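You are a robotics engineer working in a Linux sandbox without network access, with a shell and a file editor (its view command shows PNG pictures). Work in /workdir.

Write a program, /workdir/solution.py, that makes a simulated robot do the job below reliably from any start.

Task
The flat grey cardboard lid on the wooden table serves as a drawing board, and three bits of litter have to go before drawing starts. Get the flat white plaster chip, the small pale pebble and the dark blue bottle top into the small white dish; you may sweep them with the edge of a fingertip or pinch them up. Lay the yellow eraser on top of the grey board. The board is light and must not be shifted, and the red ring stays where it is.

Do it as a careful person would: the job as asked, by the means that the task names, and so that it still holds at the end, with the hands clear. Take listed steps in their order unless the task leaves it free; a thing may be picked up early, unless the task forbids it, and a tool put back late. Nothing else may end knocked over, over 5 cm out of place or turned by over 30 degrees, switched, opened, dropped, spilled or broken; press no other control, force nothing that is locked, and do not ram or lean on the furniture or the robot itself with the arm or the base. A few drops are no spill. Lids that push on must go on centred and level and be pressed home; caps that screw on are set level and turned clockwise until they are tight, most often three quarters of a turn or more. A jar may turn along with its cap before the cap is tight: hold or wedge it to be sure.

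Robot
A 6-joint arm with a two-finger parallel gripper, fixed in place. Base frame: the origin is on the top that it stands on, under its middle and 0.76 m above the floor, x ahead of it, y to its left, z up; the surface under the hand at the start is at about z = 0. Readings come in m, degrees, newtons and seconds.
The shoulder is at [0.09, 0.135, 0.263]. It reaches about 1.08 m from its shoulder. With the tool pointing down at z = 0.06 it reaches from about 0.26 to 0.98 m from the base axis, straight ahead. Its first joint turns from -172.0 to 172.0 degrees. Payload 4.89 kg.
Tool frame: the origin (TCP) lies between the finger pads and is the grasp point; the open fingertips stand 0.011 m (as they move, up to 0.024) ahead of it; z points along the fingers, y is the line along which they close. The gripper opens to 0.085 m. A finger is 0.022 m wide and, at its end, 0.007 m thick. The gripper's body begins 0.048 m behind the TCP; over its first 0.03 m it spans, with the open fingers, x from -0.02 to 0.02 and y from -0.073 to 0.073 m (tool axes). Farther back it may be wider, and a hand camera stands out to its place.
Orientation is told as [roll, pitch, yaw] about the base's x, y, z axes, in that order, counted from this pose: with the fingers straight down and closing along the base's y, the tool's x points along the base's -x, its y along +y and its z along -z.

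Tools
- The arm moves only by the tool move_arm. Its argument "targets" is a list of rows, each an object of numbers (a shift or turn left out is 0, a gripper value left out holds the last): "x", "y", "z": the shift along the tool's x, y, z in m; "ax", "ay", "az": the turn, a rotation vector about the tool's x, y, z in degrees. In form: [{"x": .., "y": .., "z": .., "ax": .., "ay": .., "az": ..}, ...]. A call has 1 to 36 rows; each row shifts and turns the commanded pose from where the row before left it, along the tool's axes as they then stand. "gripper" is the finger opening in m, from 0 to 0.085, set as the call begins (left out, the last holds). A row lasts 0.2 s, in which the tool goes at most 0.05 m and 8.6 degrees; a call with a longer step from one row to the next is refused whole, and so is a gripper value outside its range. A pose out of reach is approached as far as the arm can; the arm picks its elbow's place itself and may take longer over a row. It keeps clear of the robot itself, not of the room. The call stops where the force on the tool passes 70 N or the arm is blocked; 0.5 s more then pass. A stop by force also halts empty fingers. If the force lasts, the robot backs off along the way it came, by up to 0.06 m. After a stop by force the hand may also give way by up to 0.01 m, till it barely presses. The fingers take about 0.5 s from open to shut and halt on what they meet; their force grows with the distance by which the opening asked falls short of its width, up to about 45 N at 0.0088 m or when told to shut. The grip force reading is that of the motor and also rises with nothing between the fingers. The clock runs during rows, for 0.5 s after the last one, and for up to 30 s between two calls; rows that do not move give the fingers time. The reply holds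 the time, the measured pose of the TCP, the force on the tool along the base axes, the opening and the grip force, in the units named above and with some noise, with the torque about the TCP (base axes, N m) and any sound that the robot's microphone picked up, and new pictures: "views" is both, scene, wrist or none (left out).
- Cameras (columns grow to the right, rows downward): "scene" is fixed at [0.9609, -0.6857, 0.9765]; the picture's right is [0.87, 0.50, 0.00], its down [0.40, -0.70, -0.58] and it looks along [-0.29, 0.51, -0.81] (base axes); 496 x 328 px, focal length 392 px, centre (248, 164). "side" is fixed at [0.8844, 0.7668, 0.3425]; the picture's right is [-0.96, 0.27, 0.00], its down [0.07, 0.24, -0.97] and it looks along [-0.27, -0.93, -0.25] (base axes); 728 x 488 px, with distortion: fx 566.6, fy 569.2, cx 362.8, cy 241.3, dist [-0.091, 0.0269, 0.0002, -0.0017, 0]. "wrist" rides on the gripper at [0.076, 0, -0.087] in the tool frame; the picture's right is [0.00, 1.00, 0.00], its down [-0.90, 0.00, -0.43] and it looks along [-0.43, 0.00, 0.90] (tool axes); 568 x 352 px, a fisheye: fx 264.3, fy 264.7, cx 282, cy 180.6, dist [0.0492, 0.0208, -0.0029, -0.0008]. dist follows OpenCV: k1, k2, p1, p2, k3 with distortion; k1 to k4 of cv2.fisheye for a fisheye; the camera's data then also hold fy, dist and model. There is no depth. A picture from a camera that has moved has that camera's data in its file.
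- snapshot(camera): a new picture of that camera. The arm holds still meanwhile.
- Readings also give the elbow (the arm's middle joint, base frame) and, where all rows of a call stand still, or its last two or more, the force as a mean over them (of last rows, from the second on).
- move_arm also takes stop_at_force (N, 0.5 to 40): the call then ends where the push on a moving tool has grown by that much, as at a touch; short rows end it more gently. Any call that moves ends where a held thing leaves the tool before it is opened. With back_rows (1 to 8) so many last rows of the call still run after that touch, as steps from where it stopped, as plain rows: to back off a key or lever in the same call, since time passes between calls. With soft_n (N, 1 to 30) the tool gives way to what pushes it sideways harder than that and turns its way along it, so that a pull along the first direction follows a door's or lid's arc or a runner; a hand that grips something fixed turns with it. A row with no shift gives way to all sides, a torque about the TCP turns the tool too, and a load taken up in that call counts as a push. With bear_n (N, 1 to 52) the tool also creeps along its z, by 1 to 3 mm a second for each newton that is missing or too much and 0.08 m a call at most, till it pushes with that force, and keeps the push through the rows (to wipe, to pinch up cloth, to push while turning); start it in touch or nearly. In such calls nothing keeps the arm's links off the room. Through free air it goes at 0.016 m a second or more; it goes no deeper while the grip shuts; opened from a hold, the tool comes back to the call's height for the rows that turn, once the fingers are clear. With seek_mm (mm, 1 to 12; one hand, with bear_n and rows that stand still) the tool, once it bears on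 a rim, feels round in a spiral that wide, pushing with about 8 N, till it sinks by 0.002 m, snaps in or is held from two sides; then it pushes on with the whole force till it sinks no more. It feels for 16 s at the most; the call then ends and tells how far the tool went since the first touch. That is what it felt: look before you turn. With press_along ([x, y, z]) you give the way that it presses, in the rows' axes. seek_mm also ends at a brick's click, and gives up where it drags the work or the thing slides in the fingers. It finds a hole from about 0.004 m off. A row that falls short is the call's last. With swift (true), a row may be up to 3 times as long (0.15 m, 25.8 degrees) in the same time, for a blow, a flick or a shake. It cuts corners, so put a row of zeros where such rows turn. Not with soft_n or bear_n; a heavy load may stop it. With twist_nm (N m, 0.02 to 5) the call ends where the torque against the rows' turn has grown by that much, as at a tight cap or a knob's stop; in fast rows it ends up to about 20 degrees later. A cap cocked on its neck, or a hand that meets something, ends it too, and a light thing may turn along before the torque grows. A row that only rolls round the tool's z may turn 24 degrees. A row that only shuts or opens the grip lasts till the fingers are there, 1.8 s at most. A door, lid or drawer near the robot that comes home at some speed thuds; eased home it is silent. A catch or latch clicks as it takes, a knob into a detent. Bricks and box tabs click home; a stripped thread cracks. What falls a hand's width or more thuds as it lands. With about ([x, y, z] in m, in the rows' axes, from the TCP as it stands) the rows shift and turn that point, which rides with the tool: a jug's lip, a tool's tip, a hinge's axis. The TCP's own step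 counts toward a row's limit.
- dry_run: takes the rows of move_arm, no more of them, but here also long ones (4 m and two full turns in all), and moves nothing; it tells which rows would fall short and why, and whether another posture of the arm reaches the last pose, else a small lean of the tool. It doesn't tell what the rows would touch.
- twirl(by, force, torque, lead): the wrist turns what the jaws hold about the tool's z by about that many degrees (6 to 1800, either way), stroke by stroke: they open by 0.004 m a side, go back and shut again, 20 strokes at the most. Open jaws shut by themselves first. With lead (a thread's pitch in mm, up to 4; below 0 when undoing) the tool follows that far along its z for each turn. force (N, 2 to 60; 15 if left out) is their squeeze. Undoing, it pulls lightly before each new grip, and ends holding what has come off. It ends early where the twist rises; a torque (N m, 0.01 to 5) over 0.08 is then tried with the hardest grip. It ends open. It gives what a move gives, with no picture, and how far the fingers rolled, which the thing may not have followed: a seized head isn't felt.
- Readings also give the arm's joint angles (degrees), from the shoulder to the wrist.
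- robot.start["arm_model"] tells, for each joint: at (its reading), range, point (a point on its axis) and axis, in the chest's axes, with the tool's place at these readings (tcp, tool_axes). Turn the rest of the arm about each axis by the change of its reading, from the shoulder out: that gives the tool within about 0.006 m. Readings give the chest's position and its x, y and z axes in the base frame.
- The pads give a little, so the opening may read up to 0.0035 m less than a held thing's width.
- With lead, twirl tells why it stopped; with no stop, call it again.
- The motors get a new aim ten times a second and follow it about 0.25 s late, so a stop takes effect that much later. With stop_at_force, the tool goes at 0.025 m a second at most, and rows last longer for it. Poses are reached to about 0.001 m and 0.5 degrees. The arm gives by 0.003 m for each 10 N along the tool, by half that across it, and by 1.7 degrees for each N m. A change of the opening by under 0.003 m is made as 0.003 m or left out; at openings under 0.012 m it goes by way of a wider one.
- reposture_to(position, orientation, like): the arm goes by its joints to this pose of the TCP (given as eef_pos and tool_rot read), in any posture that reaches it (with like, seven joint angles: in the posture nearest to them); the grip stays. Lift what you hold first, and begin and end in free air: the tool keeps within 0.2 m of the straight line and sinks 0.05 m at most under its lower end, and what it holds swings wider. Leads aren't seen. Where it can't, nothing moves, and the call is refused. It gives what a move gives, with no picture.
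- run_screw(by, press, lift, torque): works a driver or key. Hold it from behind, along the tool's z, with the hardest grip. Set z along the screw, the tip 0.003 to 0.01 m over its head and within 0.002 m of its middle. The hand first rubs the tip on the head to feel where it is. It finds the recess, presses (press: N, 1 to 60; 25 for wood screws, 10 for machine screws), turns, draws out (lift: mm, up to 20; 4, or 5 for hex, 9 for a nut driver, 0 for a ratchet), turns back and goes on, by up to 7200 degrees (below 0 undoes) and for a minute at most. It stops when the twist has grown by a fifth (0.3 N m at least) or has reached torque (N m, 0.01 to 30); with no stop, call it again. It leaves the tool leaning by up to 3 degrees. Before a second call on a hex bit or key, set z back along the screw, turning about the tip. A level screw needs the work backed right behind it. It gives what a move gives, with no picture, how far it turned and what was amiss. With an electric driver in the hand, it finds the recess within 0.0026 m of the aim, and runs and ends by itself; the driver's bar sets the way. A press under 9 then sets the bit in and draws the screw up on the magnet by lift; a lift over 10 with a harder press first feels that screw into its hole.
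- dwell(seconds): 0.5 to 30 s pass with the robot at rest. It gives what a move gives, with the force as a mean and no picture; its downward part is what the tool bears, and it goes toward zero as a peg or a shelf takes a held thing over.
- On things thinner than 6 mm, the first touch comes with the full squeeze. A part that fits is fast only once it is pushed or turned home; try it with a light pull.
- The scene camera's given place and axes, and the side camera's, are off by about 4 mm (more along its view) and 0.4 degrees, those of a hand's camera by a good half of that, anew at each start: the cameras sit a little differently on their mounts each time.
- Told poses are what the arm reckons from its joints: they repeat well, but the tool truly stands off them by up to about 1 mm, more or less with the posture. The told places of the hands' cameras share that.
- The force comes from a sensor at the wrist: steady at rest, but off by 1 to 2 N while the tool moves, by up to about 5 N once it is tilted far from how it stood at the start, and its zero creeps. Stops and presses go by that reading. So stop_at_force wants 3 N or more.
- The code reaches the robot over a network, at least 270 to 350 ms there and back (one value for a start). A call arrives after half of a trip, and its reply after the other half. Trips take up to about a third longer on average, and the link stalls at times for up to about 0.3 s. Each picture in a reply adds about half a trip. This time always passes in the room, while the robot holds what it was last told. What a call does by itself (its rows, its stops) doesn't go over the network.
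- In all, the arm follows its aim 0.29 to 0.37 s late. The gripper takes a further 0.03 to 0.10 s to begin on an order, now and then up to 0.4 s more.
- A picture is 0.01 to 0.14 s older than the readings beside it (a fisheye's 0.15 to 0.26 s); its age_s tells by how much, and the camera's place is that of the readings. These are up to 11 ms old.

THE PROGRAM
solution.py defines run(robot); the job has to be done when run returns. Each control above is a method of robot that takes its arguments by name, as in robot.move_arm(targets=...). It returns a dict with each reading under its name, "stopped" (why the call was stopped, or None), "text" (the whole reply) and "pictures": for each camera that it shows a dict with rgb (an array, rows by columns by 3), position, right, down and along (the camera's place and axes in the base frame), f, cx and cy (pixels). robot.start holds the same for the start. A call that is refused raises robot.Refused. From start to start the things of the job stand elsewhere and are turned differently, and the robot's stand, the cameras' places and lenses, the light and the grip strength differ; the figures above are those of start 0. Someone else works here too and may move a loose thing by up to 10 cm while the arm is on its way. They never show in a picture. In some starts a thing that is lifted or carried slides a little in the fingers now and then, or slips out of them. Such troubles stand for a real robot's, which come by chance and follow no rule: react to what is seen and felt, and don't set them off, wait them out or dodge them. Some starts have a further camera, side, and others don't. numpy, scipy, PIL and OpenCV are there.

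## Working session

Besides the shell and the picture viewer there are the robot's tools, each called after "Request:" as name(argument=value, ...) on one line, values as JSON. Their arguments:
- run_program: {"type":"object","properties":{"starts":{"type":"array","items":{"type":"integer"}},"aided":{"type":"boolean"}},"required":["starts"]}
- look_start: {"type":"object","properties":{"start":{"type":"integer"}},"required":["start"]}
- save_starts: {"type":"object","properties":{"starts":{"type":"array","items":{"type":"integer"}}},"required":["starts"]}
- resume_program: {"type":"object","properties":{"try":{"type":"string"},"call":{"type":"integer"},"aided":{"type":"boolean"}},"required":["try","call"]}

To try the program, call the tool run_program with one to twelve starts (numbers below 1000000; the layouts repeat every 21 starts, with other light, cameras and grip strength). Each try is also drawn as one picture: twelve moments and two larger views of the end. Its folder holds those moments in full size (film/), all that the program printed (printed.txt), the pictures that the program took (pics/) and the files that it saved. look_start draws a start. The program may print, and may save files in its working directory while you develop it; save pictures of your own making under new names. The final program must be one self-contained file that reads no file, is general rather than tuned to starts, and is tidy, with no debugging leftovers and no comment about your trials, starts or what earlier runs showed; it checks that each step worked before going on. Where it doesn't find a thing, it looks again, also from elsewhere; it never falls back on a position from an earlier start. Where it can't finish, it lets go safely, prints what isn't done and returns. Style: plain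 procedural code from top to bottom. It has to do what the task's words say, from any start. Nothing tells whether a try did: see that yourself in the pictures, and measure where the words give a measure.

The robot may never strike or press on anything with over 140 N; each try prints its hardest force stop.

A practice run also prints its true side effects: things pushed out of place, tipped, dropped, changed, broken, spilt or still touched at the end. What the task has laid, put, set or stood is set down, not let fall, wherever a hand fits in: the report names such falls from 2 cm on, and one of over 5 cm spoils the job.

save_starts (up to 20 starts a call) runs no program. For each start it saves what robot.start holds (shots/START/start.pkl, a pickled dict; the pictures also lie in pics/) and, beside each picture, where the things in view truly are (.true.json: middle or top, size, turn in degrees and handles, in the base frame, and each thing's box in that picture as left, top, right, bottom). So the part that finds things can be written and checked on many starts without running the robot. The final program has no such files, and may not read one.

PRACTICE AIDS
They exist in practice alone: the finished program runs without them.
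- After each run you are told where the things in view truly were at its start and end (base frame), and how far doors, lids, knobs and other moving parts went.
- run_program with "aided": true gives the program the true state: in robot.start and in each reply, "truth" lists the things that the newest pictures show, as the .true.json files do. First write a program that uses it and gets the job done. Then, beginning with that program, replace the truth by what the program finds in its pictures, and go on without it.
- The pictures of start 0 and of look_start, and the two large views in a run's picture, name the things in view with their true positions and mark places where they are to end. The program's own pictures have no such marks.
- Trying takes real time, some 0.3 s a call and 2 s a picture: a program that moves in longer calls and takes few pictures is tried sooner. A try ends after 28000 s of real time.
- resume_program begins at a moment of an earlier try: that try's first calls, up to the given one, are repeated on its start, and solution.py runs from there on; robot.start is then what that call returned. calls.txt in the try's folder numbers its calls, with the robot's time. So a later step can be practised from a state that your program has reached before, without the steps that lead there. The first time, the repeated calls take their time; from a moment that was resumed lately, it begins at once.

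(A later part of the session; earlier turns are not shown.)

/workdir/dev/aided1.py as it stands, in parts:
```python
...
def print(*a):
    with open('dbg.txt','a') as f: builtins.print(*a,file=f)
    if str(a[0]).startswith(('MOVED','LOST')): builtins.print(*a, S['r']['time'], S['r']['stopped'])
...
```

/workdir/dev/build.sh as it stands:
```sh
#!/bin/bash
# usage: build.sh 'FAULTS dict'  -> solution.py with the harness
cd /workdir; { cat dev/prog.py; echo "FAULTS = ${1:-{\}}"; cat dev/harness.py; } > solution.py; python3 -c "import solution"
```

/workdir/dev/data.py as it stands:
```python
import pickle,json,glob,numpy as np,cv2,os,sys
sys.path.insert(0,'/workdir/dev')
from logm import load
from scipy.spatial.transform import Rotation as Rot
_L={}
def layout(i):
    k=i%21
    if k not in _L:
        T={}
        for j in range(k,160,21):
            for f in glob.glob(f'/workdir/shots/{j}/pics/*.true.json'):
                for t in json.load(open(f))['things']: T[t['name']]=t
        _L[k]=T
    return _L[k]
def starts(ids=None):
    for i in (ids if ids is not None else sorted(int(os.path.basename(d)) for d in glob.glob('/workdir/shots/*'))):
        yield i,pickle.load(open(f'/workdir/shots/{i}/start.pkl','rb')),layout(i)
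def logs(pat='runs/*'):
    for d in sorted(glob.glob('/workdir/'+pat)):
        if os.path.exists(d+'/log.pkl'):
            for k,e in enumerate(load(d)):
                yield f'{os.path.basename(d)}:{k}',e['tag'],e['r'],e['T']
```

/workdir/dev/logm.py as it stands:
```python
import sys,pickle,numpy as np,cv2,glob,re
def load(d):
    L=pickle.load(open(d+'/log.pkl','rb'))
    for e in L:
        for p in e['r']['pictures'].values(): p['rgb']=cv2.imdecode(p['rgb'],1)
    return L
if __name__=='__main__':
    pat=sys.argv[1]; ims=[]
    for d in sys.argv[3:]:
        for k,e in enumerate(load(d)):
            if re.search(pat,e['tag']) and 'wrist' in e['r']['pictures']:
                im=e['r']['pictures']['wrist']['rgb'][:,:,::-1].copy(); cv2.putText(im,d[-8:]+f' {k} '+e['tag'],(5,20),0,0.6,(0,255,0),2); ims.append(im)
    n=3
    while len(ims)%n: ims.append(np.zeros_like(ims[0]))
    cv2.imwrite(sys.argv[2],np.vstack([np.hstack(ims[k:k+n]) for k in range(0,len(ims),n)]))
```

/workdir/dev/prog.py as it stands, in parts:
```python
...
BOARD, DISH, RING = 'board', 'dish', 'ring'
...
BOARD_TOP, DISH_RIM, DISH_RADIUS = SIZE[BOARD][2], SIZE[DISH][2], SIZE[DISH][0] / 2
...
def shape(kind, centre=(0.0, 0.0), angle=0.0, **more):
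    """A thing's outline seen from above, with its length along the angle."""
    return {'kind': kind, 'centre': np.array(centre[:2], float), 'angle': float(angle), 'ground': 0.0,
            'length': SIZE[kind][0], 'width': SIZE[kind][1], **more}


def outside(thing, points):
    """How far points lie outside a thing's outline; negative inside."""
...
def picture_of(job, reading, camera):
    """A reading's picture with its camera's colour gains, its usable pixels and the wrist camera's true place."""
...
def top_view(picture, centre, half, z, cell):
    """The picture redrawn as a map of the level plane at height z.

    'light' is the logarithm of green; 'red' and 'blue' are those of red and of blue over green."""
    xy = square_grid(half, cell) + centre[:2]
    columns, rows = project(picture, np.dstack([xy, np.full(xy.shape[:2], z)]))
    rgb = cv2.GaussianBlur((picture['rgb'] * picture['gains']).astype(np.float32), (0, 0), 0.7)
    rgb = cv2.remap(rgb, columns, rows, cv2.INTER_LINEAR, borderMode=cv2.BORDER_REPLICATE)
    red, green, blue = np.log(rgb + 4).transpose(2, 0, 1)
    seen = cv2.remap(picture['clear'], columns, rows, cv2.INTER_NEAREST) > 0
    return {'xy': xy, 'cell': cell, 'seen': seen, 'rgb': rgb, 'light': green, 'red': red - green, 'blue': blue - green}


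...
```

Request:
run_program(starts=[2,6,8,11,12,15,16,17,18,21,22,24], aided=true)

```text
start 2: the program ran to its end; ended at 202 s after 97 calls; force stops 0; side effects: none; picture: runs/061_start2/film.png
truly, at the start (base frame, m): plaster chip middle [0.477, -0.516, 0.031], turned 56.0 degrees; trinket dish middle [0.487, -0.229, 0.012], turned 100.0 degrees; pebble middle [0.555, -0.583, 0.032], turned 56.0 degrees; bottle top middle [0.457, -0.636, 0.034], turned 56.0 degrees; eraser middle [0.217, -0.812, 0.005], turned -40.0 degrees; shoe box lid middle [0.479, -0.603, 0.014], turned 56.0 degrees; curtain ring middle [0.26, -0.417, 0.005], turned 90.0 degrees
truly, at the end (base frame, m): plaster chip middle [0.483, -0.238, 0.011], turned 58.0 degrees; trinket dish middle [0.489, -0.228, 0.012], turned 97.0 degrees; pebble middle [0.505, -0.219, 0.012], turned 107.0 degrees; bottle top middle [0.478, -0.21, 0.014], turned 60.0 degrees; eraser middle [0.478, -0.599, 0.033], turned 35.0 degrees; shoe box lid middle [0.479, -0.603, 0.014], turned 56.0 degrees; curtain ring middle [0.26, -0.417, 0.005], turned 90.0 degrees
wrist cast 0.35
Done: the litter is in the dish and the eraser lies on the board.
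t 201.4 calls 97 cpu 8

start 6: the program ran to its end; ended at 200 s after 97 calls; force stops 0; side effects: none; picture: runs/061_start6/film.png
truly, at the start (base frame, m): plaster chip middle [0.436, -0.261, 0.031], turned -45.0 degrees; trinket dish middle [0.488, -0.404, 0.012], turned 136.0 degrees; pebble middle [0.356, -0.325, 0.032], turned -45.0 degrees; bottle top middle [0.322, -0.218, 0.034], turned -45.0 degrees; eraser middle [0.586, -0.025, 0.005], turned -95.0 degrees; shoe box lid middle [0.35, -0.247, 0.014], turned -45.0 degrees; curtain ring middle [0.607, -0.197, 0.005], turned -45.0 degrees
truly, at the end (base frame, m): plaster chip middle [0.481, -0.414, 0.011], turned -132.0 degrees; trinket dish middle [0.488, -0.404, 0.012], turned 136.0 degrees; pebble middle [0.505, -0.402, 0.012], turned 95.0 degrees; bottle top middle [0.482, -0.385, 0.014], turned -69.0 degrees; eraser middle [0.346, -0.244, 0.033], turned -130.0 degrees; shoe box lid middle [0.35, -0.247, 0.014], turned -45.0 degrees; curtain ring middle [0.607, -0.197, 0.005], turned -45.0 degrees
wrist cast 0.35
Done: the litter is in the dish and the eraser lies on the board.
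t 199.7 calls 97 cpu 8

start 8: the program ran to its end; ended at 269 s after 135 calls; force stops 0; side effects: none; picture: runs/061_start8/film.png
truly, at the start (base frame, m): plaster chip middle [0.311, -0.39, 0.031], turned -173.0 degrees; trinket dish middle [0.606, -0.473, 0.012], turned 155.0 degrees; pebble middle [0.311, -0.288, 0.032], turned -173.0 degrees; bottle top middle [0.415, -0.327, 0.034], turned -173.0 degrees; eraser middle [0.598, -0.243, 0.005], turned 143.0 degrees; shoe box lid middle [0.375, -0.332, 0.014], turned -173.0 degrees; curtain ring middle [0.666, -0.256, 0.005], turned -45.0 degrees
truly, at the end (base frame, m): plaster chip middle [0.311, -0.39, 0.031], turned -173.0 degrees; trinket dish middle [0.606, -0.473, 0.012], turned 155.0 degrees; pebble middle [0.311, -0.288, 0.032], turned -173.0 degrees; bottle top middle [0.415, -0.327, 0.034], turned -173.0 degrees; eraser middle [0.598, -0.243, 0.005], turned 143.0 degrees; shoe box lid middle [0.375, -0.332, 0.014], turned -173.0 degrees
wrist cast 0.35
The dish was not found.
Not done: the plaster chip is not seen in the dish.
Not done: the pebble is not seen in the dish.
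Not done: the bottle top is not seen in the dish.
Not done: the eraser is not seen on the board.
t 268.6 calls 135 cpu 18

start 11: the program ran to its end; ended at 201 s after 99 calls; force stops 0; side effects: none; picture: runs/061_start11/film.png
truly, at the start (base frame, m): plaster chip middle [0.417, -0.059, 0.031], turned 168.0 degrees; trinket dish middle [0.773, 0.008, 0.012], turned -138.0 degrees; pebble middle [0.449, 0.038, 0.032], turned 168.0 degrees; bottle top middle [0.535, -0.032, 0.034], turned 168.0 degrees; eraser middle [0.499, 0.339, 0.005], turned 57.0 degrees; shoe box lid middle [0.496, -0.024, 0.014], turned 168.0 degrees; curtain ring middle [0.476, 0.29, 0.005], turned 0.0 degrees
truly, at the end (base frame, m): plaster chip middle [0.772, -0.006, 0.011], turned 90.0 degrees; trinket dish middle [0.773, 0.008, 0.012], turned -138.0 degrees; pebble middle [0.785, 0.021, 0.012], turned 144.0 degrees; bottle top middle [0.757, 0.019, 0.014], turned 141.0 degrees; eraser middle [0.495, -0.023, 0.033], turned -93.0 degrees; shoe box lid middle [0.496, -0.024, 0.014], turned 168.0 degrees; curtain ring middle [0.476, 0.29, 0.005], turned 0.0 degrees
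wrist cast -0.3
Done: the litter is in the dish and the eraser lies on the board.
t 200.9 calls 99 cpu 8

start 12: the program ran to its end; ended at 205 s after 99 calls; force stops 0; side effects: none; picture: runs/061_start12/film.png
truly, at the start (base frame, m): plaster chip middle [0.442, -0.491, 0.031], turned 155.0 degrees; trinket dish middle [0.652, -0.109, 0.012], turned 45.0 degrees; pebble middle [0.495, -0.403, 0.032], turned 155.0 degrees; bottle top middle [0.563, -0.492, 0.034], turned 155.0 degrees; eraser middle [0.287, -0.512, 0.005], turned 55.0 degrees; shoe box lid middle [0.527, -0.475, 0.014], turned 155.0 degrees; curtain ring middle [0.267, -0.2, 0.005], turned 90.0 degrees
truly, at the end (base frame, m): plaster chip middle [0.653, -0.122, 0.011], turned -102.0 degrees; trinket dish middle [0.652, -0.109, 0.012], turned 45.0 degrees; pebble middle [0.664, -0.099, 0.012], turned -49.0 degrees; bottle top middle [0.639, -0.095, 0.014], turned 156.0 degrees; eraser middle [0.527, -0.474, 0.033], turned 45.0 degrees; shoe box lid middle [0.527, -0.475, 0.014], turned 155.0 degrees; curtain ring middle [0.267, -0.2, 0.005], turned 90.0 degrees
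wrist cast -0.3
Done: the litter is in the dish and the eraser lies on the board.
t 204.5 calls 99 cpu 8

start 15: the program ran to its end; ended at 197 s after 99 calls; force stops 0; side effects: none; picture: runs/061_start15/film.png
truly, at the start (base frame, m): plaster chip middle [0.459, -0.399, 0.031], turned 19.0 degrees; trinket dish middle [0.665, -0.369, 0.012], turned 86.0 degrees; pebble middle [0.48, -0.499, 0.032], turned 19.0 degrees; bottle top middle [0.37, -0.482, 0.034], turned 19.0 degrees; eraser middle [0.638, 0.021, 0.005], turned -31.0 degrees; shoe box lid middle [0.408, -0.469, 0.014], turned 19.0 degrees
truly, at the end (base frame, m): plaster chip middle [0.657, -0.38, 0.011], turned 56.0 degrees; trinket dish middle [0.665, -0.369, 0.012], turned 86.0 degrees; pebble middle [0.684, -0.366, 0.012], turned 114.0 degrees; bottle top middle [0.658, -0.352, 0.014], turned 9.0 degrees; eraser middle [0.409, -0.468, 0.033], turned -143.0 degrees; shoe box lid middle [0.408, -0.469, 0.014], turned 19.0 degrees
wrist cast -0.3
Done: the litter is in the dish and the eraser lies on the board.
t 196.7 calls 99 cpu 8

start 16: the program ran to its end; ended at 207 s after 103 calls; force stops 0; side effects: none; picture: runs/061_start16/film.png
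truly, at the start (base frame, m): plaster chip middle [0.323, -0.447, 0.031], turned 23.0 degrees; trinket dish middle [0.706, -0.583, 0.012], turned -143.0 degrees; pebble middle [0.352, -0.545, 0.032], turned 23.0 degrees; bottle top middle [0.241, -0.537, 0.034], turned 23.0 degrees; eraser middle [0.477, -0.222, 0.005], turned 31.0 degrees; shoe box lid middle [0.278, -0.521, 0.014], turned 23.0 degrees
truly, at the end (base frame, m): plaster chip middle [0.699, -0.593, 0.011], turned 46.0 degrees; trinket dish middle [0.706, -0.583, 0.012], turned -143.0 degrees; pebble middle [0.727, -0.581, 0.013], turned 96.0 degrees; bottle top middle [0.704, -0.563, 0.014], turned 35.0 degrees; eraser middle [0.281, -0.517, 0.033], turned 23.0 degrees; shoe box lid middle [0.278, -0.521, 0.014], turned 23.0 degrees
wrist cast 0.35
Done: the litter is in the dish and the eraser lies on the board.
t 207.2 calls 103 cpu 8

start 17: the program ran to its end; ended at 214 s after 99 calls; force stops 0; side effects: none; picture: runs/061_start17/film.png
truly, at the start (base frame, m): plaster chip middle [0.602, -0.671, 0.031], turned -110.0 degrees; trinket dish middle [0.607, -0.051, 0.012], turned 46.0 degrees; pebble middle [0.51, -0.626, 0.032], turned -110.0 degrees; bottle top middle [0.592, -0.55, 0.034], turned -110.0 degrees; eraser middle [0.181, -0.542, 0.005], turned -38.0 degrees; shoe box lid middle [0.578, -0.588, 0.014], turned -110.0 degrees; curtain ring middle [0.31, -0.207, 0.005], turned 90.0 degrees
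truly, at the end (base frame, m): plaster chip middle [0.608, -0.062, 0.011], turned -97.0 degrees; trinket dish middle [0.607, -0.051, 0.012], turned 46.0 degrees; pebble middle [0.615, -0.036, 0.012], turned -30.0 degrees; bottle top middle [0.588, -0.042, 0.016], turned -90.0 degrees; eraser middle [0.576, -0.587, 0.033], turned 41.0 degrees; shoe box lid middle [0.578, -0.588, 0.014], turned -110.0 degrees
wrist cast -0.3
Done: the litter is in the dish and the eraser lies on the board.
t 214.1 calls 99 cpu 8

start 18: the program ran to its end; ended at 213 s after 103 calls; force stops 0; side effects: none; picture: runs/061_start18/film.png
truly, at the start (base frame, m): plaster chip middle [0.319, -0.351, 0.031], turned 174.0 degrees; trinket dish middle [0.612, -0.672, 0.012], turned -22.0 degrees; pebble middle [0.341, -0.251, 0.032], turned 174.0 degrees; bottle top middle [0.434, -0.313, 0.034], turned 174.0 degrees; eraser middle [0.522, -0.031, 0.005], turned 12.0 degrees; shoe box lid middle [0.395, -0.308, 0.014], turned 174.0 degrees
truly, at the end (base frame, m): plaster chip middle [0.605, -0.684, 0.011], turned -142.0 degrees; trinket dish middle [0.613, -0.673, 0.012], turned -24.0 degrees; pebble middle [0.63, -0.674, 0.012], turned -85.0 degrees; bottle top middle [0.614, -0.654, 0.014], turned 132.0 degrees; eraser middle [0.393, -0.308, 0.033], turned 48.0 degrees; shoe box lid middle [0.395, -0.308, 0.014], turned 174.0 degrees; curtain ring middle [0.674, -0.264, 0.005], turned -45.0 degrees
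wrist cast 0.35
Done: the litter is in the dish and the eraser lies on the board.
t 213.3 calls 103 cpu 8

start 21: the program ran to its end; ended at 251 s after 120 calls; force stops 0; side effects: none; picture: runs/061_start21/film.png
truly, at the start (base frame, m): plaster chip middle [0.834, 0.068, 0.031], turned 76.0 degrees; trinket dish middle [0.388, -0.142, 0.012], turned -163.0 degrees; pebble middle [0.93, 0.032, 0.032], turned 76.0 degrees; bottle top middle [0.856, -0.052, 0.034], turned 76.0 degrees; eraser middle [0.662, -0.502, 0.005], turned 34.0 degrees; shoe box lid middle [0.866, -0.013, 0.014], turned 76.0 degrees; curtain ring middle [0.488, -0.29, 0.005], turned 180.0 degrees
truly, at the end (base frame, m): plaster chip middle [0.382, -0.152, 0.011], turned 65.0 degrees; trinket dish middle [0.388, -0.142, 0.012], turned -163.0 degrees; pebble middle [0.405, -0.133, 0.012], turned 112.0 degrees; bottle top middle [0.379, -0.125, 0.014], turned 21.0 degrees; eraser middle [0.864, -0.013, 0.033], turned 89.0 degrees; shoe box lid middle [0.866, -0.013, 0.014], turned 76.0 degrees
wrist cast 0.35
Done: the litter is in the dish and the eraser lies on the board.
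t 251.2 calls 120 cpu 10

start 22: the program ran to its end; ended at 1570 s after 783 calls; force stops 0; side effects: none; picture: runs/061_start22/film.png
truly, at the start (base frame, m): plaster chip middle [0.508, -0.268, 0.031], turned 33.0 degrees; trinket dish middle [0.909, -0.258, 0.012], turned -115.0 degrees; pebble middle [0.553, -0.36, 0.032], turned 33.0 degrees; bottle top middle [0.442, -0.371, 0.034], turned 33.0 degrees; eraser middle [0.509, 0.117, 0.005], turned 127.0 degrees; shoe box lid middle [0.476, -0.349, 0.014], turned 33.0 degrees
truly, at the end (base frame, m): plaster chip middle [0.908, -0.274, 0.011], turned 73.0 degrees; trinket dish middle [0.91, -0.259, 0.012], turned -116.0 degrees; pebble middle [0.929, -0.252, 0.012], turned 138.0 degrees; bottle top middle [0.903, -0.243, 0.014], turned 15.0 degrees; eraser middle [0.475, -0.348, 0.033], turned 50.0 degrees; shoe box lid middle [0.476, -0.349, 0.014], turned 33.0 degrees
wrist cast 0.35
Not done: the plaster chip is not seen in the dish.
Not done: the pebble is not seen in the dish.
Not done: the bottle top is not seen in the dish.
t 1570.2 calls 783 cpu 98

start 24: the program ran to its end; ended at 195 s after 97 calls; force stops 0; side effects: none; picture: runs/061_start24/film.png
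truly, at the start (base frame, m): plaster chip middle [0.545, -0.426, 0.031], turned 23.0 degrees; trinket dish middle [0.64, -0.696, 0.012], turned -33.0 degrees; pebble middle [0.575, -0.524, 0.032], turned 23.0 degrees; bottle top middle [0.464, -0.516, 0.034], turned 23.0 degrees; eraser middle [0.64, -0.049, 0.005], turned 134.0 degrees; shoe box lid middle [0.501, -0.5, 0.014], turned 23.0 degrees
truly, at the end (base frame, m): plaster chip middle [0.625, -0.709, 0.011], turned 38.0 degrees; trinket dish middle [0.638, -0.698, 0.012], turned -34.0 degrees; pebble middle [0.654, -0.703, 0.012], turned 94.0 degrees; bottle top middle [0.634, -0.682, 0.014], turned -12.0 degrees; eraser middle [0.499, -0.502, 0.033], turned 41.0 degrees; shoe box lid middle [0.501, -0.501, 0.014], turned 23.0 degrees; curtain ring middle [0.713, -0.302, 0.005], turned -45.0 degrees
wrist cast 0.35
Done: the litter is in the dish and the eraser lies on the board.
t 195.1 calls 97 cpu 8
```

```bash
cd /workdir/dev && head -30 ../runs/061_start8/dbg.txt | cut -c1-200; grep -E "dish_contents|mount" ../runs/061_start22/dbg.txt | head -8 | cut -c1-200; python3 - <<'EOF'
from data import *
from prog import *
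np.set_printoptions(precision=3,suppress=True,linewidth=220)
ims=[]
for st in (8,22,21):
    L=load(f'/workdir/runs/061_start{st}'); T=layout(st)
    e=[e for e in L if 'wrist' in e['r']['pictures'] and 'close_in dish' in e['tag']][0]
    job={'gains':{'wrist':np.ones(3)},'mount_error':np.zeros(3)}
    p=picture_of(job,e['r'],'wrist'); raw=p['rgb']
    rgb=np.clip(raw*np.exp(0.35*np.array([0.83,-0.17,-0.67]))+.5,0,255).astype(np.uint8)
    d=shape(DISH,T['trinket dish']['centre'])
    for name,im in(('raw',raw),('cast',rgb)):
        v=top_view({**p,'rgb':im},d['centre'],0.06,DISH_RIM,0.002); m=v['seen']&(outside(d,v['xy'])<-0.008)
        print(st,name,np.percentile(v['rgb'][m],[10,50,90],axis=0).round().tolist(),np.median(v['red'][m]),np.median(v['blue'][m]))
    ims.append(np.hstack([raw,rgb])[:,:,::-1])
cv2.imwrite('m1.png',np.vstack(ims))
EOF
```

```text
   0.0 #0  survey 
   0.0 #0    sightings -> [<dish [ 0.599 -0.479] a0 g0.0 110x110 s0.878 err [-7.1 -5.5] -65deg> <dish [-0.344 -0.687] a0 g0.0 110x110 s0.354 err [-950.3 -214.3] -65deg>]
   0.0 #0    sightings -> [<board [ 0.364 -0.336] a8 g0.0 275x220 s0.606 err [-10.9  -3.5] 0deg>]
   0.0 #0    sightings -> [<eraser [ 0.589 -0.246] a50 g0.0 34x20 s0.997 err [-8.5 -2.6] -3deg>]
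   0.0 #0  close_in  <dish [ 0.599 -0.479] a0 g0.0 110x110 s0.878 err [-7.1 -5.5] -65deg>
   4.5 #1    . 8 {'gripper': '0.085'} [0.6211, -0.4986, 0.1038] [-0.2, -0.1, -41.7] F [-0.7, 0.0, -0.2] w 0.0853 0.0  
   4.5 #2    sightings -> []
   4.5 #2  close_in  <dish [ 0.599 -0.479] a0 g0.0 110x110 s0.878 err [-7.1 -5.5] -65deg>
   6.3 #3    . 1 {'gripper': '0.085'} [0.6211, -0.4985, 0.1049] [0.4, 0.2, -41.7] F [-0.9, -0.4, -0.9] w 0.0853 0.0  
   6.3 #4    sightings -> []
   6.3 #4  close_in  <dish [ 0.599 -0.479] a0 g0.0 110x110 s0.878 err [-7.1 -5.5] -65deg>
   8.2 #5    . 1 {'gripper': '0.085'} [0.6209, -0.4983, 0.1041] [-0.2, -0.2, -41.6] F [-0.6, -0.2, -0.5] w 0.0853 0.2  
   8.2 #6    sightings -> []
   8.2 #6  search  dish
  10.7 #7    . 4 {'gripper': '0.085'} [0.5999, -0.4789, 0.244] [-0.1, 0.2, -41.7] F [0.0, 0.2, -0.3] w 0.0853 0.1  
  10.7 #8    sightings -> []
  15.1 #9    . 13 {'gripper': '0.085'} [0.5986, -0.4788, 0.2438] [0.1, -0.1, 48.7] F [-0.2, -0.5, -0.1] w 0.0853 0.2  
  15.1 #10    sightings -> []
  20.9 #11    . 20 {'gripper': '0.085'} [0.5985, -0.4786, 0.2436] [-0.2, -0.1, -86.9] F [0.0, -0.6, 0.1] w 0.0853 0.0  
  20.9 #12    sightings -> []
  20.9 #13    sightings -> [<dish [ 0.599 -0.479] a0 g0.0 110x110 s0.880 err [-7.1 -5.5] -65deg>]
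  24.8 #14    . 7 {'gripper': '0.085'} [0.3636, -0.3358, 0.2432] [0.2, -0.2, -47.8] F [-0.1, -0.8, 0.7] w 0.0853 0.1  
  24.8 #15    sightings -> [<dish [ 0.599 -0.47 ] a0 g0.0 110x110 s0.516 err [-6.7  3.1] -65deg>]
  24.8 #15    close_in  <dish [ 0.599 -0.47 ] a0 g0.0 110x110 s0.516 err [-6.7  3.1] -65deg>
  28.4 #16      . 9 {'gripper': '0.085'} [0.6225, -0.4891, 0.1045] [-0.1, 0.1, -41.0] F [-0.7, -0.6, 0.0] w 0.0853 0.1  
  28.4 #17      sightings -> []
  32.4 #18    . 12 {'gripper': '0.085'} [0.3635, -0.3358, 0.2432] [-0.2, -0.4, 42.0] F [0.1, -0.4, -0.7] w 0.0853 0.1  
  32.4 #19    sightings -> []
  38.2 #20    . 20 {'gripper': '0.085'} [0.3631, -0.3356, 0.2455] [-0.1, 0.0, -92.6] F [-0.5, -1.0, -0.6] w 0.0853 0.0  
  38.2 #21    sightings -> []
 127.0 #65  mount [0. 0. 0.]
 228.5 #115        dish_contents -> []
 748.9 #374        dish_contents -> [<plaster chip [ 0.908 -0.275] a165 g0.0 39x19 s0.068 err [ 1.3 -1. ] 1deg>]
1124.0 #557        dish_contents -> [<plaster chip [ 0.908 -0.274] a165 g0.0 39x19 s0.078 err [0.3 0. ] 2deg> <pebble [ 0.929 -0.253] a45 g0.0 30x16 s0.113 err [ 0.3 -1. ] -3deg>]
1428.1 #712      dish_contents -> [<bottle top [ 0.904 -0.243] a0 g0.0 28x28 s0.000 err [ 1. -0.] 75deg> <plaster chip [ 0.909 -0.274] a165 g0.0 39x19 s0.065 err [1.3 0. ] 2deg> <pebble [ 0.928 -0.253
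8 raw [[180.0, 173.0, 160.0], [224.0, 223.0, 214.0], [254.0, 254.0, 253.0]] 0.003396511 -0.03739977
8 cast [[241.0, 163.0, 127.0], [255.0, 210.0, 169.0], [255.0, 239.0, 200.0]] 0.19182396 -0.20880938
22 raw [[165.0, 154.0, 141.0], [206.0, 200.0, 189.0], [233.0, 231.0, 221.0]] 0.027568817 -0.052669525
22 cast [[221.0, 145.0, 111.0], [255.0, 188.0, 149.0], [255.0, 218.0, 175.0]] 0.29800224 -0.22373962
21 raw [[169.0, 155.0, 141.0], [195.0, 190.0, 182.0], [216.0, 217.0, 210.0]] 0.020706654 -0.044701576
21 cast [[226.0, 146.0, 112.0], [255.0, 179.0, 144.0], [255.0, 204.0, 166.0]] 0.34488773 -0.21552038
```

View /workdir/dev/m1.png

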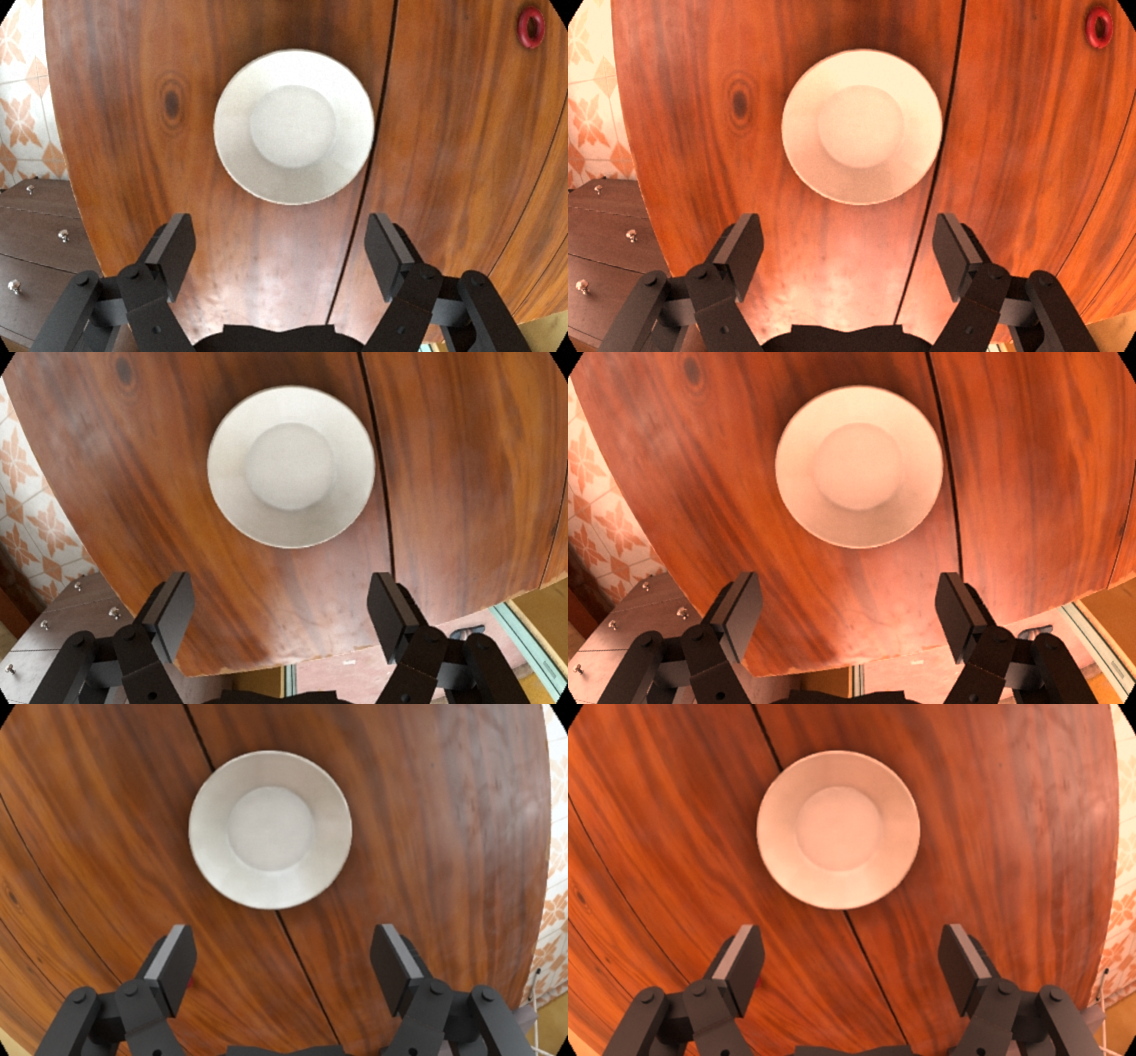

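```bash
cd /workdir/dev && cp prog.py prog_v9.py && python3 - <<'EOF'
s=open('prog.py').read()
s=s.replace('''    rgb = cv2.GaussianBlur((picture['rgb'] * picture['gains']).astype(np.float32), (0, 0), 0.7)
''','''    rgb = (picture['rgb'] * picture['gains']).astype(np.float32)
    # A burnt-out channel is taken to be as bright as the brightest one.
    rgb = cv2.GaussianBlur(np.where(picture['rgb'] > 250, rgb.max(-1, keepdims=True), rgb), (0, 0), 0.7)
''')
open('prog.py','w').write(s)
EOF
(MOD=prog_v9 timeout 560 python3 t_aug.py 1 0 0 0 > a0.txt 2>&1 & timeout 560 python3 t_aug.py 1 0 0 0 > a1.txt 2>&1; wait); cat a0.txt a1.txt
```

```text
== ['1', '0', '0', '0'] 57 starts
board                          0/114 [0.65  0.694 0.762]  []
close bottle top B             0/118 [0.8   0.868 0.943] [1.8 4.5] []
close bottle top T             0/ 66 [0.484 0.492 0.995] [1.7 6. ] []
close eraser B                 0/  6 [0.9   0.904 0.926] [1.5 2.9] []
close eraser T                 0/172 [0.478 0.779 0.994] [1.7 7.4] []
close pebble B                 0/118 [0.852 0.89  0.962] [1.7 4. ] []
close pebble T                 0/ 78 [0.549 0.725 0.923] [1.9 6.6] []
close plaster chip B           0/122 [0.745 0.965 0.992] [2.4 6. ] []
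close plaster chip T           2/ 92 [0.489 0.497 0.997] [2.4 5.1] ['013_28:220', '013_28:230']
dish                           0/539 [0.693 0.764 0.897]  []
dish first                     0/ 57 [0.731 0.749 0.9  ]  []
in dish bottle top             0/134   []
in dish pebble                 0/177   []
in dish plaster chip           2/217   ['020_506:118', '020_506:156']
no false pale on table        82/954   ['026_8401:50', '026_8402:10', '026_8402:30', '026_8402:50', '026_8402:84', '026_8402:120']
no false thing on board        3/954   ['015_204:34', '015_204:52', '020_508:84']
not in dish bottle top         0/121   []
not in dish pebble             0/ 78   []
not in dish plaster chip       0/ 38   []
scene board                    0/ 57   []
scene dish                     0/ 57   []
scene eraser                   0/ 57   []
wide bottle top B              0/ 70 [0.974 0.983 0.993] [1.4 3.3] []
wide pebble B                  0/ 67 [0.803 0.878 0.96 ] [1.7 3.9] []
wide plaster chip B            0/ 59 [0.951 0.965 0.987] [2.6 6.9] []
== ['1', '0', '0', '0'] 57 starts
board                          0/114 [0.65  0.694 0.762]  []
close bottle top B             0/118 [0.8   0.868 0.943] [1.8 4.5] []
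close bottle top T             0/ 66 [0.484 0.492 0.995] [1.7 6. ] []
close eraser B                 0/  6 [0.9   0.904 0.926] [1.5 2.9] []
close eraser T                 0/172 [0.478 0.779 0.994] [1.7 7.4] []
close pebble B                 0/118 [0.852 0.89  0.962] [1.7 4. ] []
close pebble T                 0/ 78 [0.549 0.725 0.923] [1.9 6.6] []
close plaster chip B           0/122 [0.745 0.965 0.992] [2.4 6. ] []
close plaster chip T           2/ 92 [0.489 0.497 0.997] [2.4 5.1] ['013_28:220', '013_28:230']
dish                           0/539 [0.693 0.764 0.898]  []
dish first                     0/ 57 [0.731 0.749 0.898]  []
in dish bottle top             0/134   []
in dish pebble                 0/177   []
in dish plaster chip           2/217   ['020_506:118', '020_506:156']
no false pale on table        82/954   ['026_8401:50', '026_8402:10', '026_8402:30', '026_8402:50', '026_8402:84', '026_8402:120']
no false thing on board        3/954   ['015_204:34', '015_204:52', '020_508:84']
not in dish bottle top         0/121   []
not in dish pebble             0/ 78   []
not in dish plaster chip       0/ 38   []
scene board                    0/ 57   []
scene dish                     0/ 57   []
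scene eraser                   0/ 57   []
wide bottle top B              0/ 70 [0.974 0.983 0.993] [1.4 3.3] []
wide pebble B                  0/ 67 [0.803 0.878 0.96 ] [1.7 3.9] []
wide plaster chip B            0/ 59 [0.951 0.965 0.987] [2.6 6.9] []
```

```bash
cd /workdir && bash dev/build.sh "{'wcast':(0.35,)}"
```

```text
(no output)
```

Request:
run_program(starts=[8,22,21,23,25,26], aided=true)

```text
start 8: the program ran to its end; ended at 195 s after 97 calls; force stops 0; side effects: none; picture: runs/062_start8/film.png
truly, at the start (base frame, m): plaster chip middle [0.311, -0.39, 0.031], turned -173.0 degrees; trinket dish middle [0.606, -0.473, 0.012], turned 155.0 degrees; pebble middle [0.311, -0.288, 0.032], turned -173.0 degrees; bottle top middle [0.415, -0.327, 0.034], turned -173.0 degrees; eraser middle [0.598, -0.243, 0.005], turned 143.0 degrees; shoe box lid middle [0.375, -0.332, 0.014], turned -173.0 degrees; curtain ring middle [0.666, -0.256, 0.005], turned -45.0 degrees
truly, at the end (base frame, m): plaster chip middle [0.6, -0.486, 0.011], turned -131.0 degrees; trinket dish middle [0.606, -0.473, 0.012], turned 155.0 degrees; pebble middle [0.62, -0.475, 0.012], turned -85.0 degrees; bottle top middle [0.606, -0.455, 0.014], turned 144.0 degrees; eraser middle [0.374, -0.331, 0.033], turned -137.0 degrees; shoe box lid middle [0.375, -0.332, 0.014], turned -173.0 degrees; curtain ring middle [0.666, -0.256, 0.005], turned -45.0 degrees
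wrist cast 0.35
Done: the litter is in the dish and the eraser lies on the board.
t 195.0 calls 97 cpu 9

start 22: the program ran to its end; ended at 202 s after 97 calls; force stops 0; side effects: none; picture: runs/062_start22/film.png
truly, at the start (base frame, m): plaster chip middle [0.508, -0.268, 0.031], turned 33.0 degrees; trinket dish middle [0.909, -0.258, 0.012], turned -115.0 degrees; pebble middle [0.553, -0.36, 0.032], turned 33.0 degrees; bottle top middle [0.442, -0.371, 0.034], turned 33.0 degrees; eraser middle [0.509, 0.117, 0.005], turned 127.0 degrees; shoe box lid middle [0.476, -0.349, 0.014], turned 33.0 degrees
truly, at the end (base frame, m): plaster chip middle [0.905, -0.27, 0.011], turned 74.0 degrees; trinket dish middle [0.909, -0.258, 0.012], turned -115.0 degrees; pebble middle [0.926, -0.248, 0.012], turned 126.0 degrees; bottle top middle [0.897, -0.242, 0.014], turned 25.0 degrees; eraser middle [0.476, -0.347, 0.033], turned 50.0 degrees; shoe box lid middle [0.476, -0.349, 0.014], turned 33.0 degrees
wrist cast 0.35
Done: the litter is in the dish and the eraser lies on the board.
t 202.3 calls 97 cpu 9

start 21: the program ran to its end; ended at 210 s after 97 calls; force stops 0; side effects: none; picture: runs/062_start21/film.png
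truly, at the start (base frame, m): plaster chip middle [0.834, 0.068, 0.031], turned 76.0 degrees; trinket dish middle [0.388, -0.142, 0.012], turned -163.0 degrees; pebble middle [0.93, 0.032, 0.032], turned 76.0 degrees; bottle top middle [0.856, -0.052, 0.034], turned 76.0 degrees; eraser middle [0.662, -0.502, 0.005], turned 34.0 degrees; shoe box lid middle [0.866, -0.013, 0.014], turned 76.0 degrees; curtain ring middle [0.488, -0.29, 0.005], turned 180.0 degrees
truly, at the end (base frame, m): plaster chip middle [0.381, -0.153, 0.011], turned 65.0 degrees; trinket dish middle [0.388, -0.142, 0.012], turned -163.0 degrees; pebble middle [0.405, -0.135, 0.012], turned 110.0 degrees; bottle top middle [0.38, -0.127, 0.014], turned 16.0 degrees; eraser middle [0.865, -0.016, 0.033], turned 89.0 degrees; shoe box lid middle [0.866, -0.013, 0.014], turned 76.0 degrees
wrist cast 0.35
Done: the litter is in the dish and the eraser lies on the board.
t 210.1 calls 97 cpu 9

start 23: the program ran to its end; ended at 195 s after 97 calls; force stops 0; side effects: none; picture: runs/062_start23/film.png
truly, at the start (base frame, m): plaster chip middle [0.477, -0.516, 0.031], turned 56.0 degrees; trinket dish middle [0.487, -0.229, 0.012], turned 100.0 degrees; pebble middle [0.555, -0.583, 0.032], turned 56.0 degrees; bottle top middle [0.457, -0.636, 0.034], turned 56.0 degrees; eraser middle [0.217, -0.812, 0.005], turned -39.0 degrees; shoe box lid middle [0.479, -0.603, 0.014], turned 56.0 degrees; curtain ring middle [0.26, -0.417, 0.005], turned 90.0 degrees
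truly, at the end (base frame, m): plaster chip middle [0.481, -0.241, 0.011], turned 60.0 degrees; trinket dish middle [0.489, -0.231, 0.012], turned 97.0 degrees; pebble middle [0.506, -0.224, 0.012], turned 110.0 degrees; bottle top middle [0.482, -0.213, 0.014], turned 50.0 degrees; eraser middle [0.479, -0.604, 0.033], turned 35.0 degrees; shoe box lid middle [0.479, -0.603, 0.014], turned 56.0 degrees; curtain ring middle [0.26, -0.417, 0.005], turned 90.0 degrees
wrist cast 0.35
Done: the litter is in the dish and the eraser lies on the board.
t 194.6 calls 97 cpu 9

start 25: the program ran to its end; ended at 206 s after 97 calls; force stops 0; side effects: none; picture: runs/062_start25/film.png
truly, at the start (base frame, m): plaster chip middle [0.337, -0.234, 0.031], turned 92.0 degrees; trinket dish middle [0.759, -0.572, 0.012], turned -101.0 degrees; pebble middle [0.439, -0.243, 0.032], turned 92.0 degrees; bottle top middle [0.391, -0.343, 0.034], turned 92.0 degrees; eraser middle [0.748, -0.083, 0.005], turned 84.0 degrees; shoe box lid middle [0.39, -0.303, 0.014], turned 92.0 degrees
truly, at the end (base frame, m): plaster chip middle [0.749, -0.583, 0.011], turned 50.0 degrees; trinket dish middle [0.758, -0.573, 0.012], turned -101.0 degrees; pebble middle [0.777, -0.573, 0.012], turned 105.0 degrees; bottle top middle [0.755, -0.556, 0.014], turned 73.0 degrees; eraser middle [0.388, -0.302, 0.033], turned 47.0 degrees; shoe box lid middle [0.39, -0.303, 0.014], turned 92.0 degrees; curtain ring middle [0.698, -0.288, 0.005], turned -45.0 degrees
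wrist cast 0.35
Done: the litter is in the dish and the eraser lies on the board.
t 205.6 calls 97 cpu 9

start 26: the program ran to its end; ended at 196 s after 97 calls; force stops 0; side effects: none; picture: runs/062_start26/film.png
truly, at the start (base frame, m): plaster chip middle [0.808, -0.047, 0.031], turned 74.0 degrees; trinket dish middle [0.54, 0.146, 0.012], turned 94.0 degrees; pebble middle [0.903, -0.086, 0.032], turned 74.0 degrees; bottle top middle [0.826, -0.167, 0.034], turned 74.0 degrees; eraser middle [0.513, -0.312, 0.005], turned 114.0 degrees; shoe box lid middle [0.837, -0.129, 0.014], turned 74.0 degrees; curtain ring middle [0.516, -0.149, 0.005], turned 135.0 degrees
truly, at the end (base frame, m): plaster chip middle [0.545, 0.134, 0.011], turned 105.0 degrees; trinket dish middle [0.542, 0.146, 0.012], turned 92.0 degrees; pebble middle [0.551, 0.163, 0.012], turned 153.0 degrees; bottle top middle [0.524, 0.154, 0.014], turned 60.0 degrees; eraser middle [0.837, -0.127, 0.033], turned 81.0 degrees; shoe box lid middle [0.837, -0.129, 0.014], turned 74.0 degrees; curtain ring middle [0.516, -0.149, 0.005], turned 135.0 degrees
wrist cast 0.35
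Done: the litter is in the dish and the eraser lies on the board.
t 195.8 calls 97 cpu 9
```

```bash
cd /workdir && cp dev/prog.py solution.py && cp dev/prog.py dev/prog_v10.py && grep -c -E "harness|_H\[|truth|pickle|open\(" solution.py; python3 -m pyflakes solution.py 2>&1 | head; awk 'length>120' solution.py; wc -l solution.py
```

```text
0
python3.13: No module named pyflakes
909 solution.py
```

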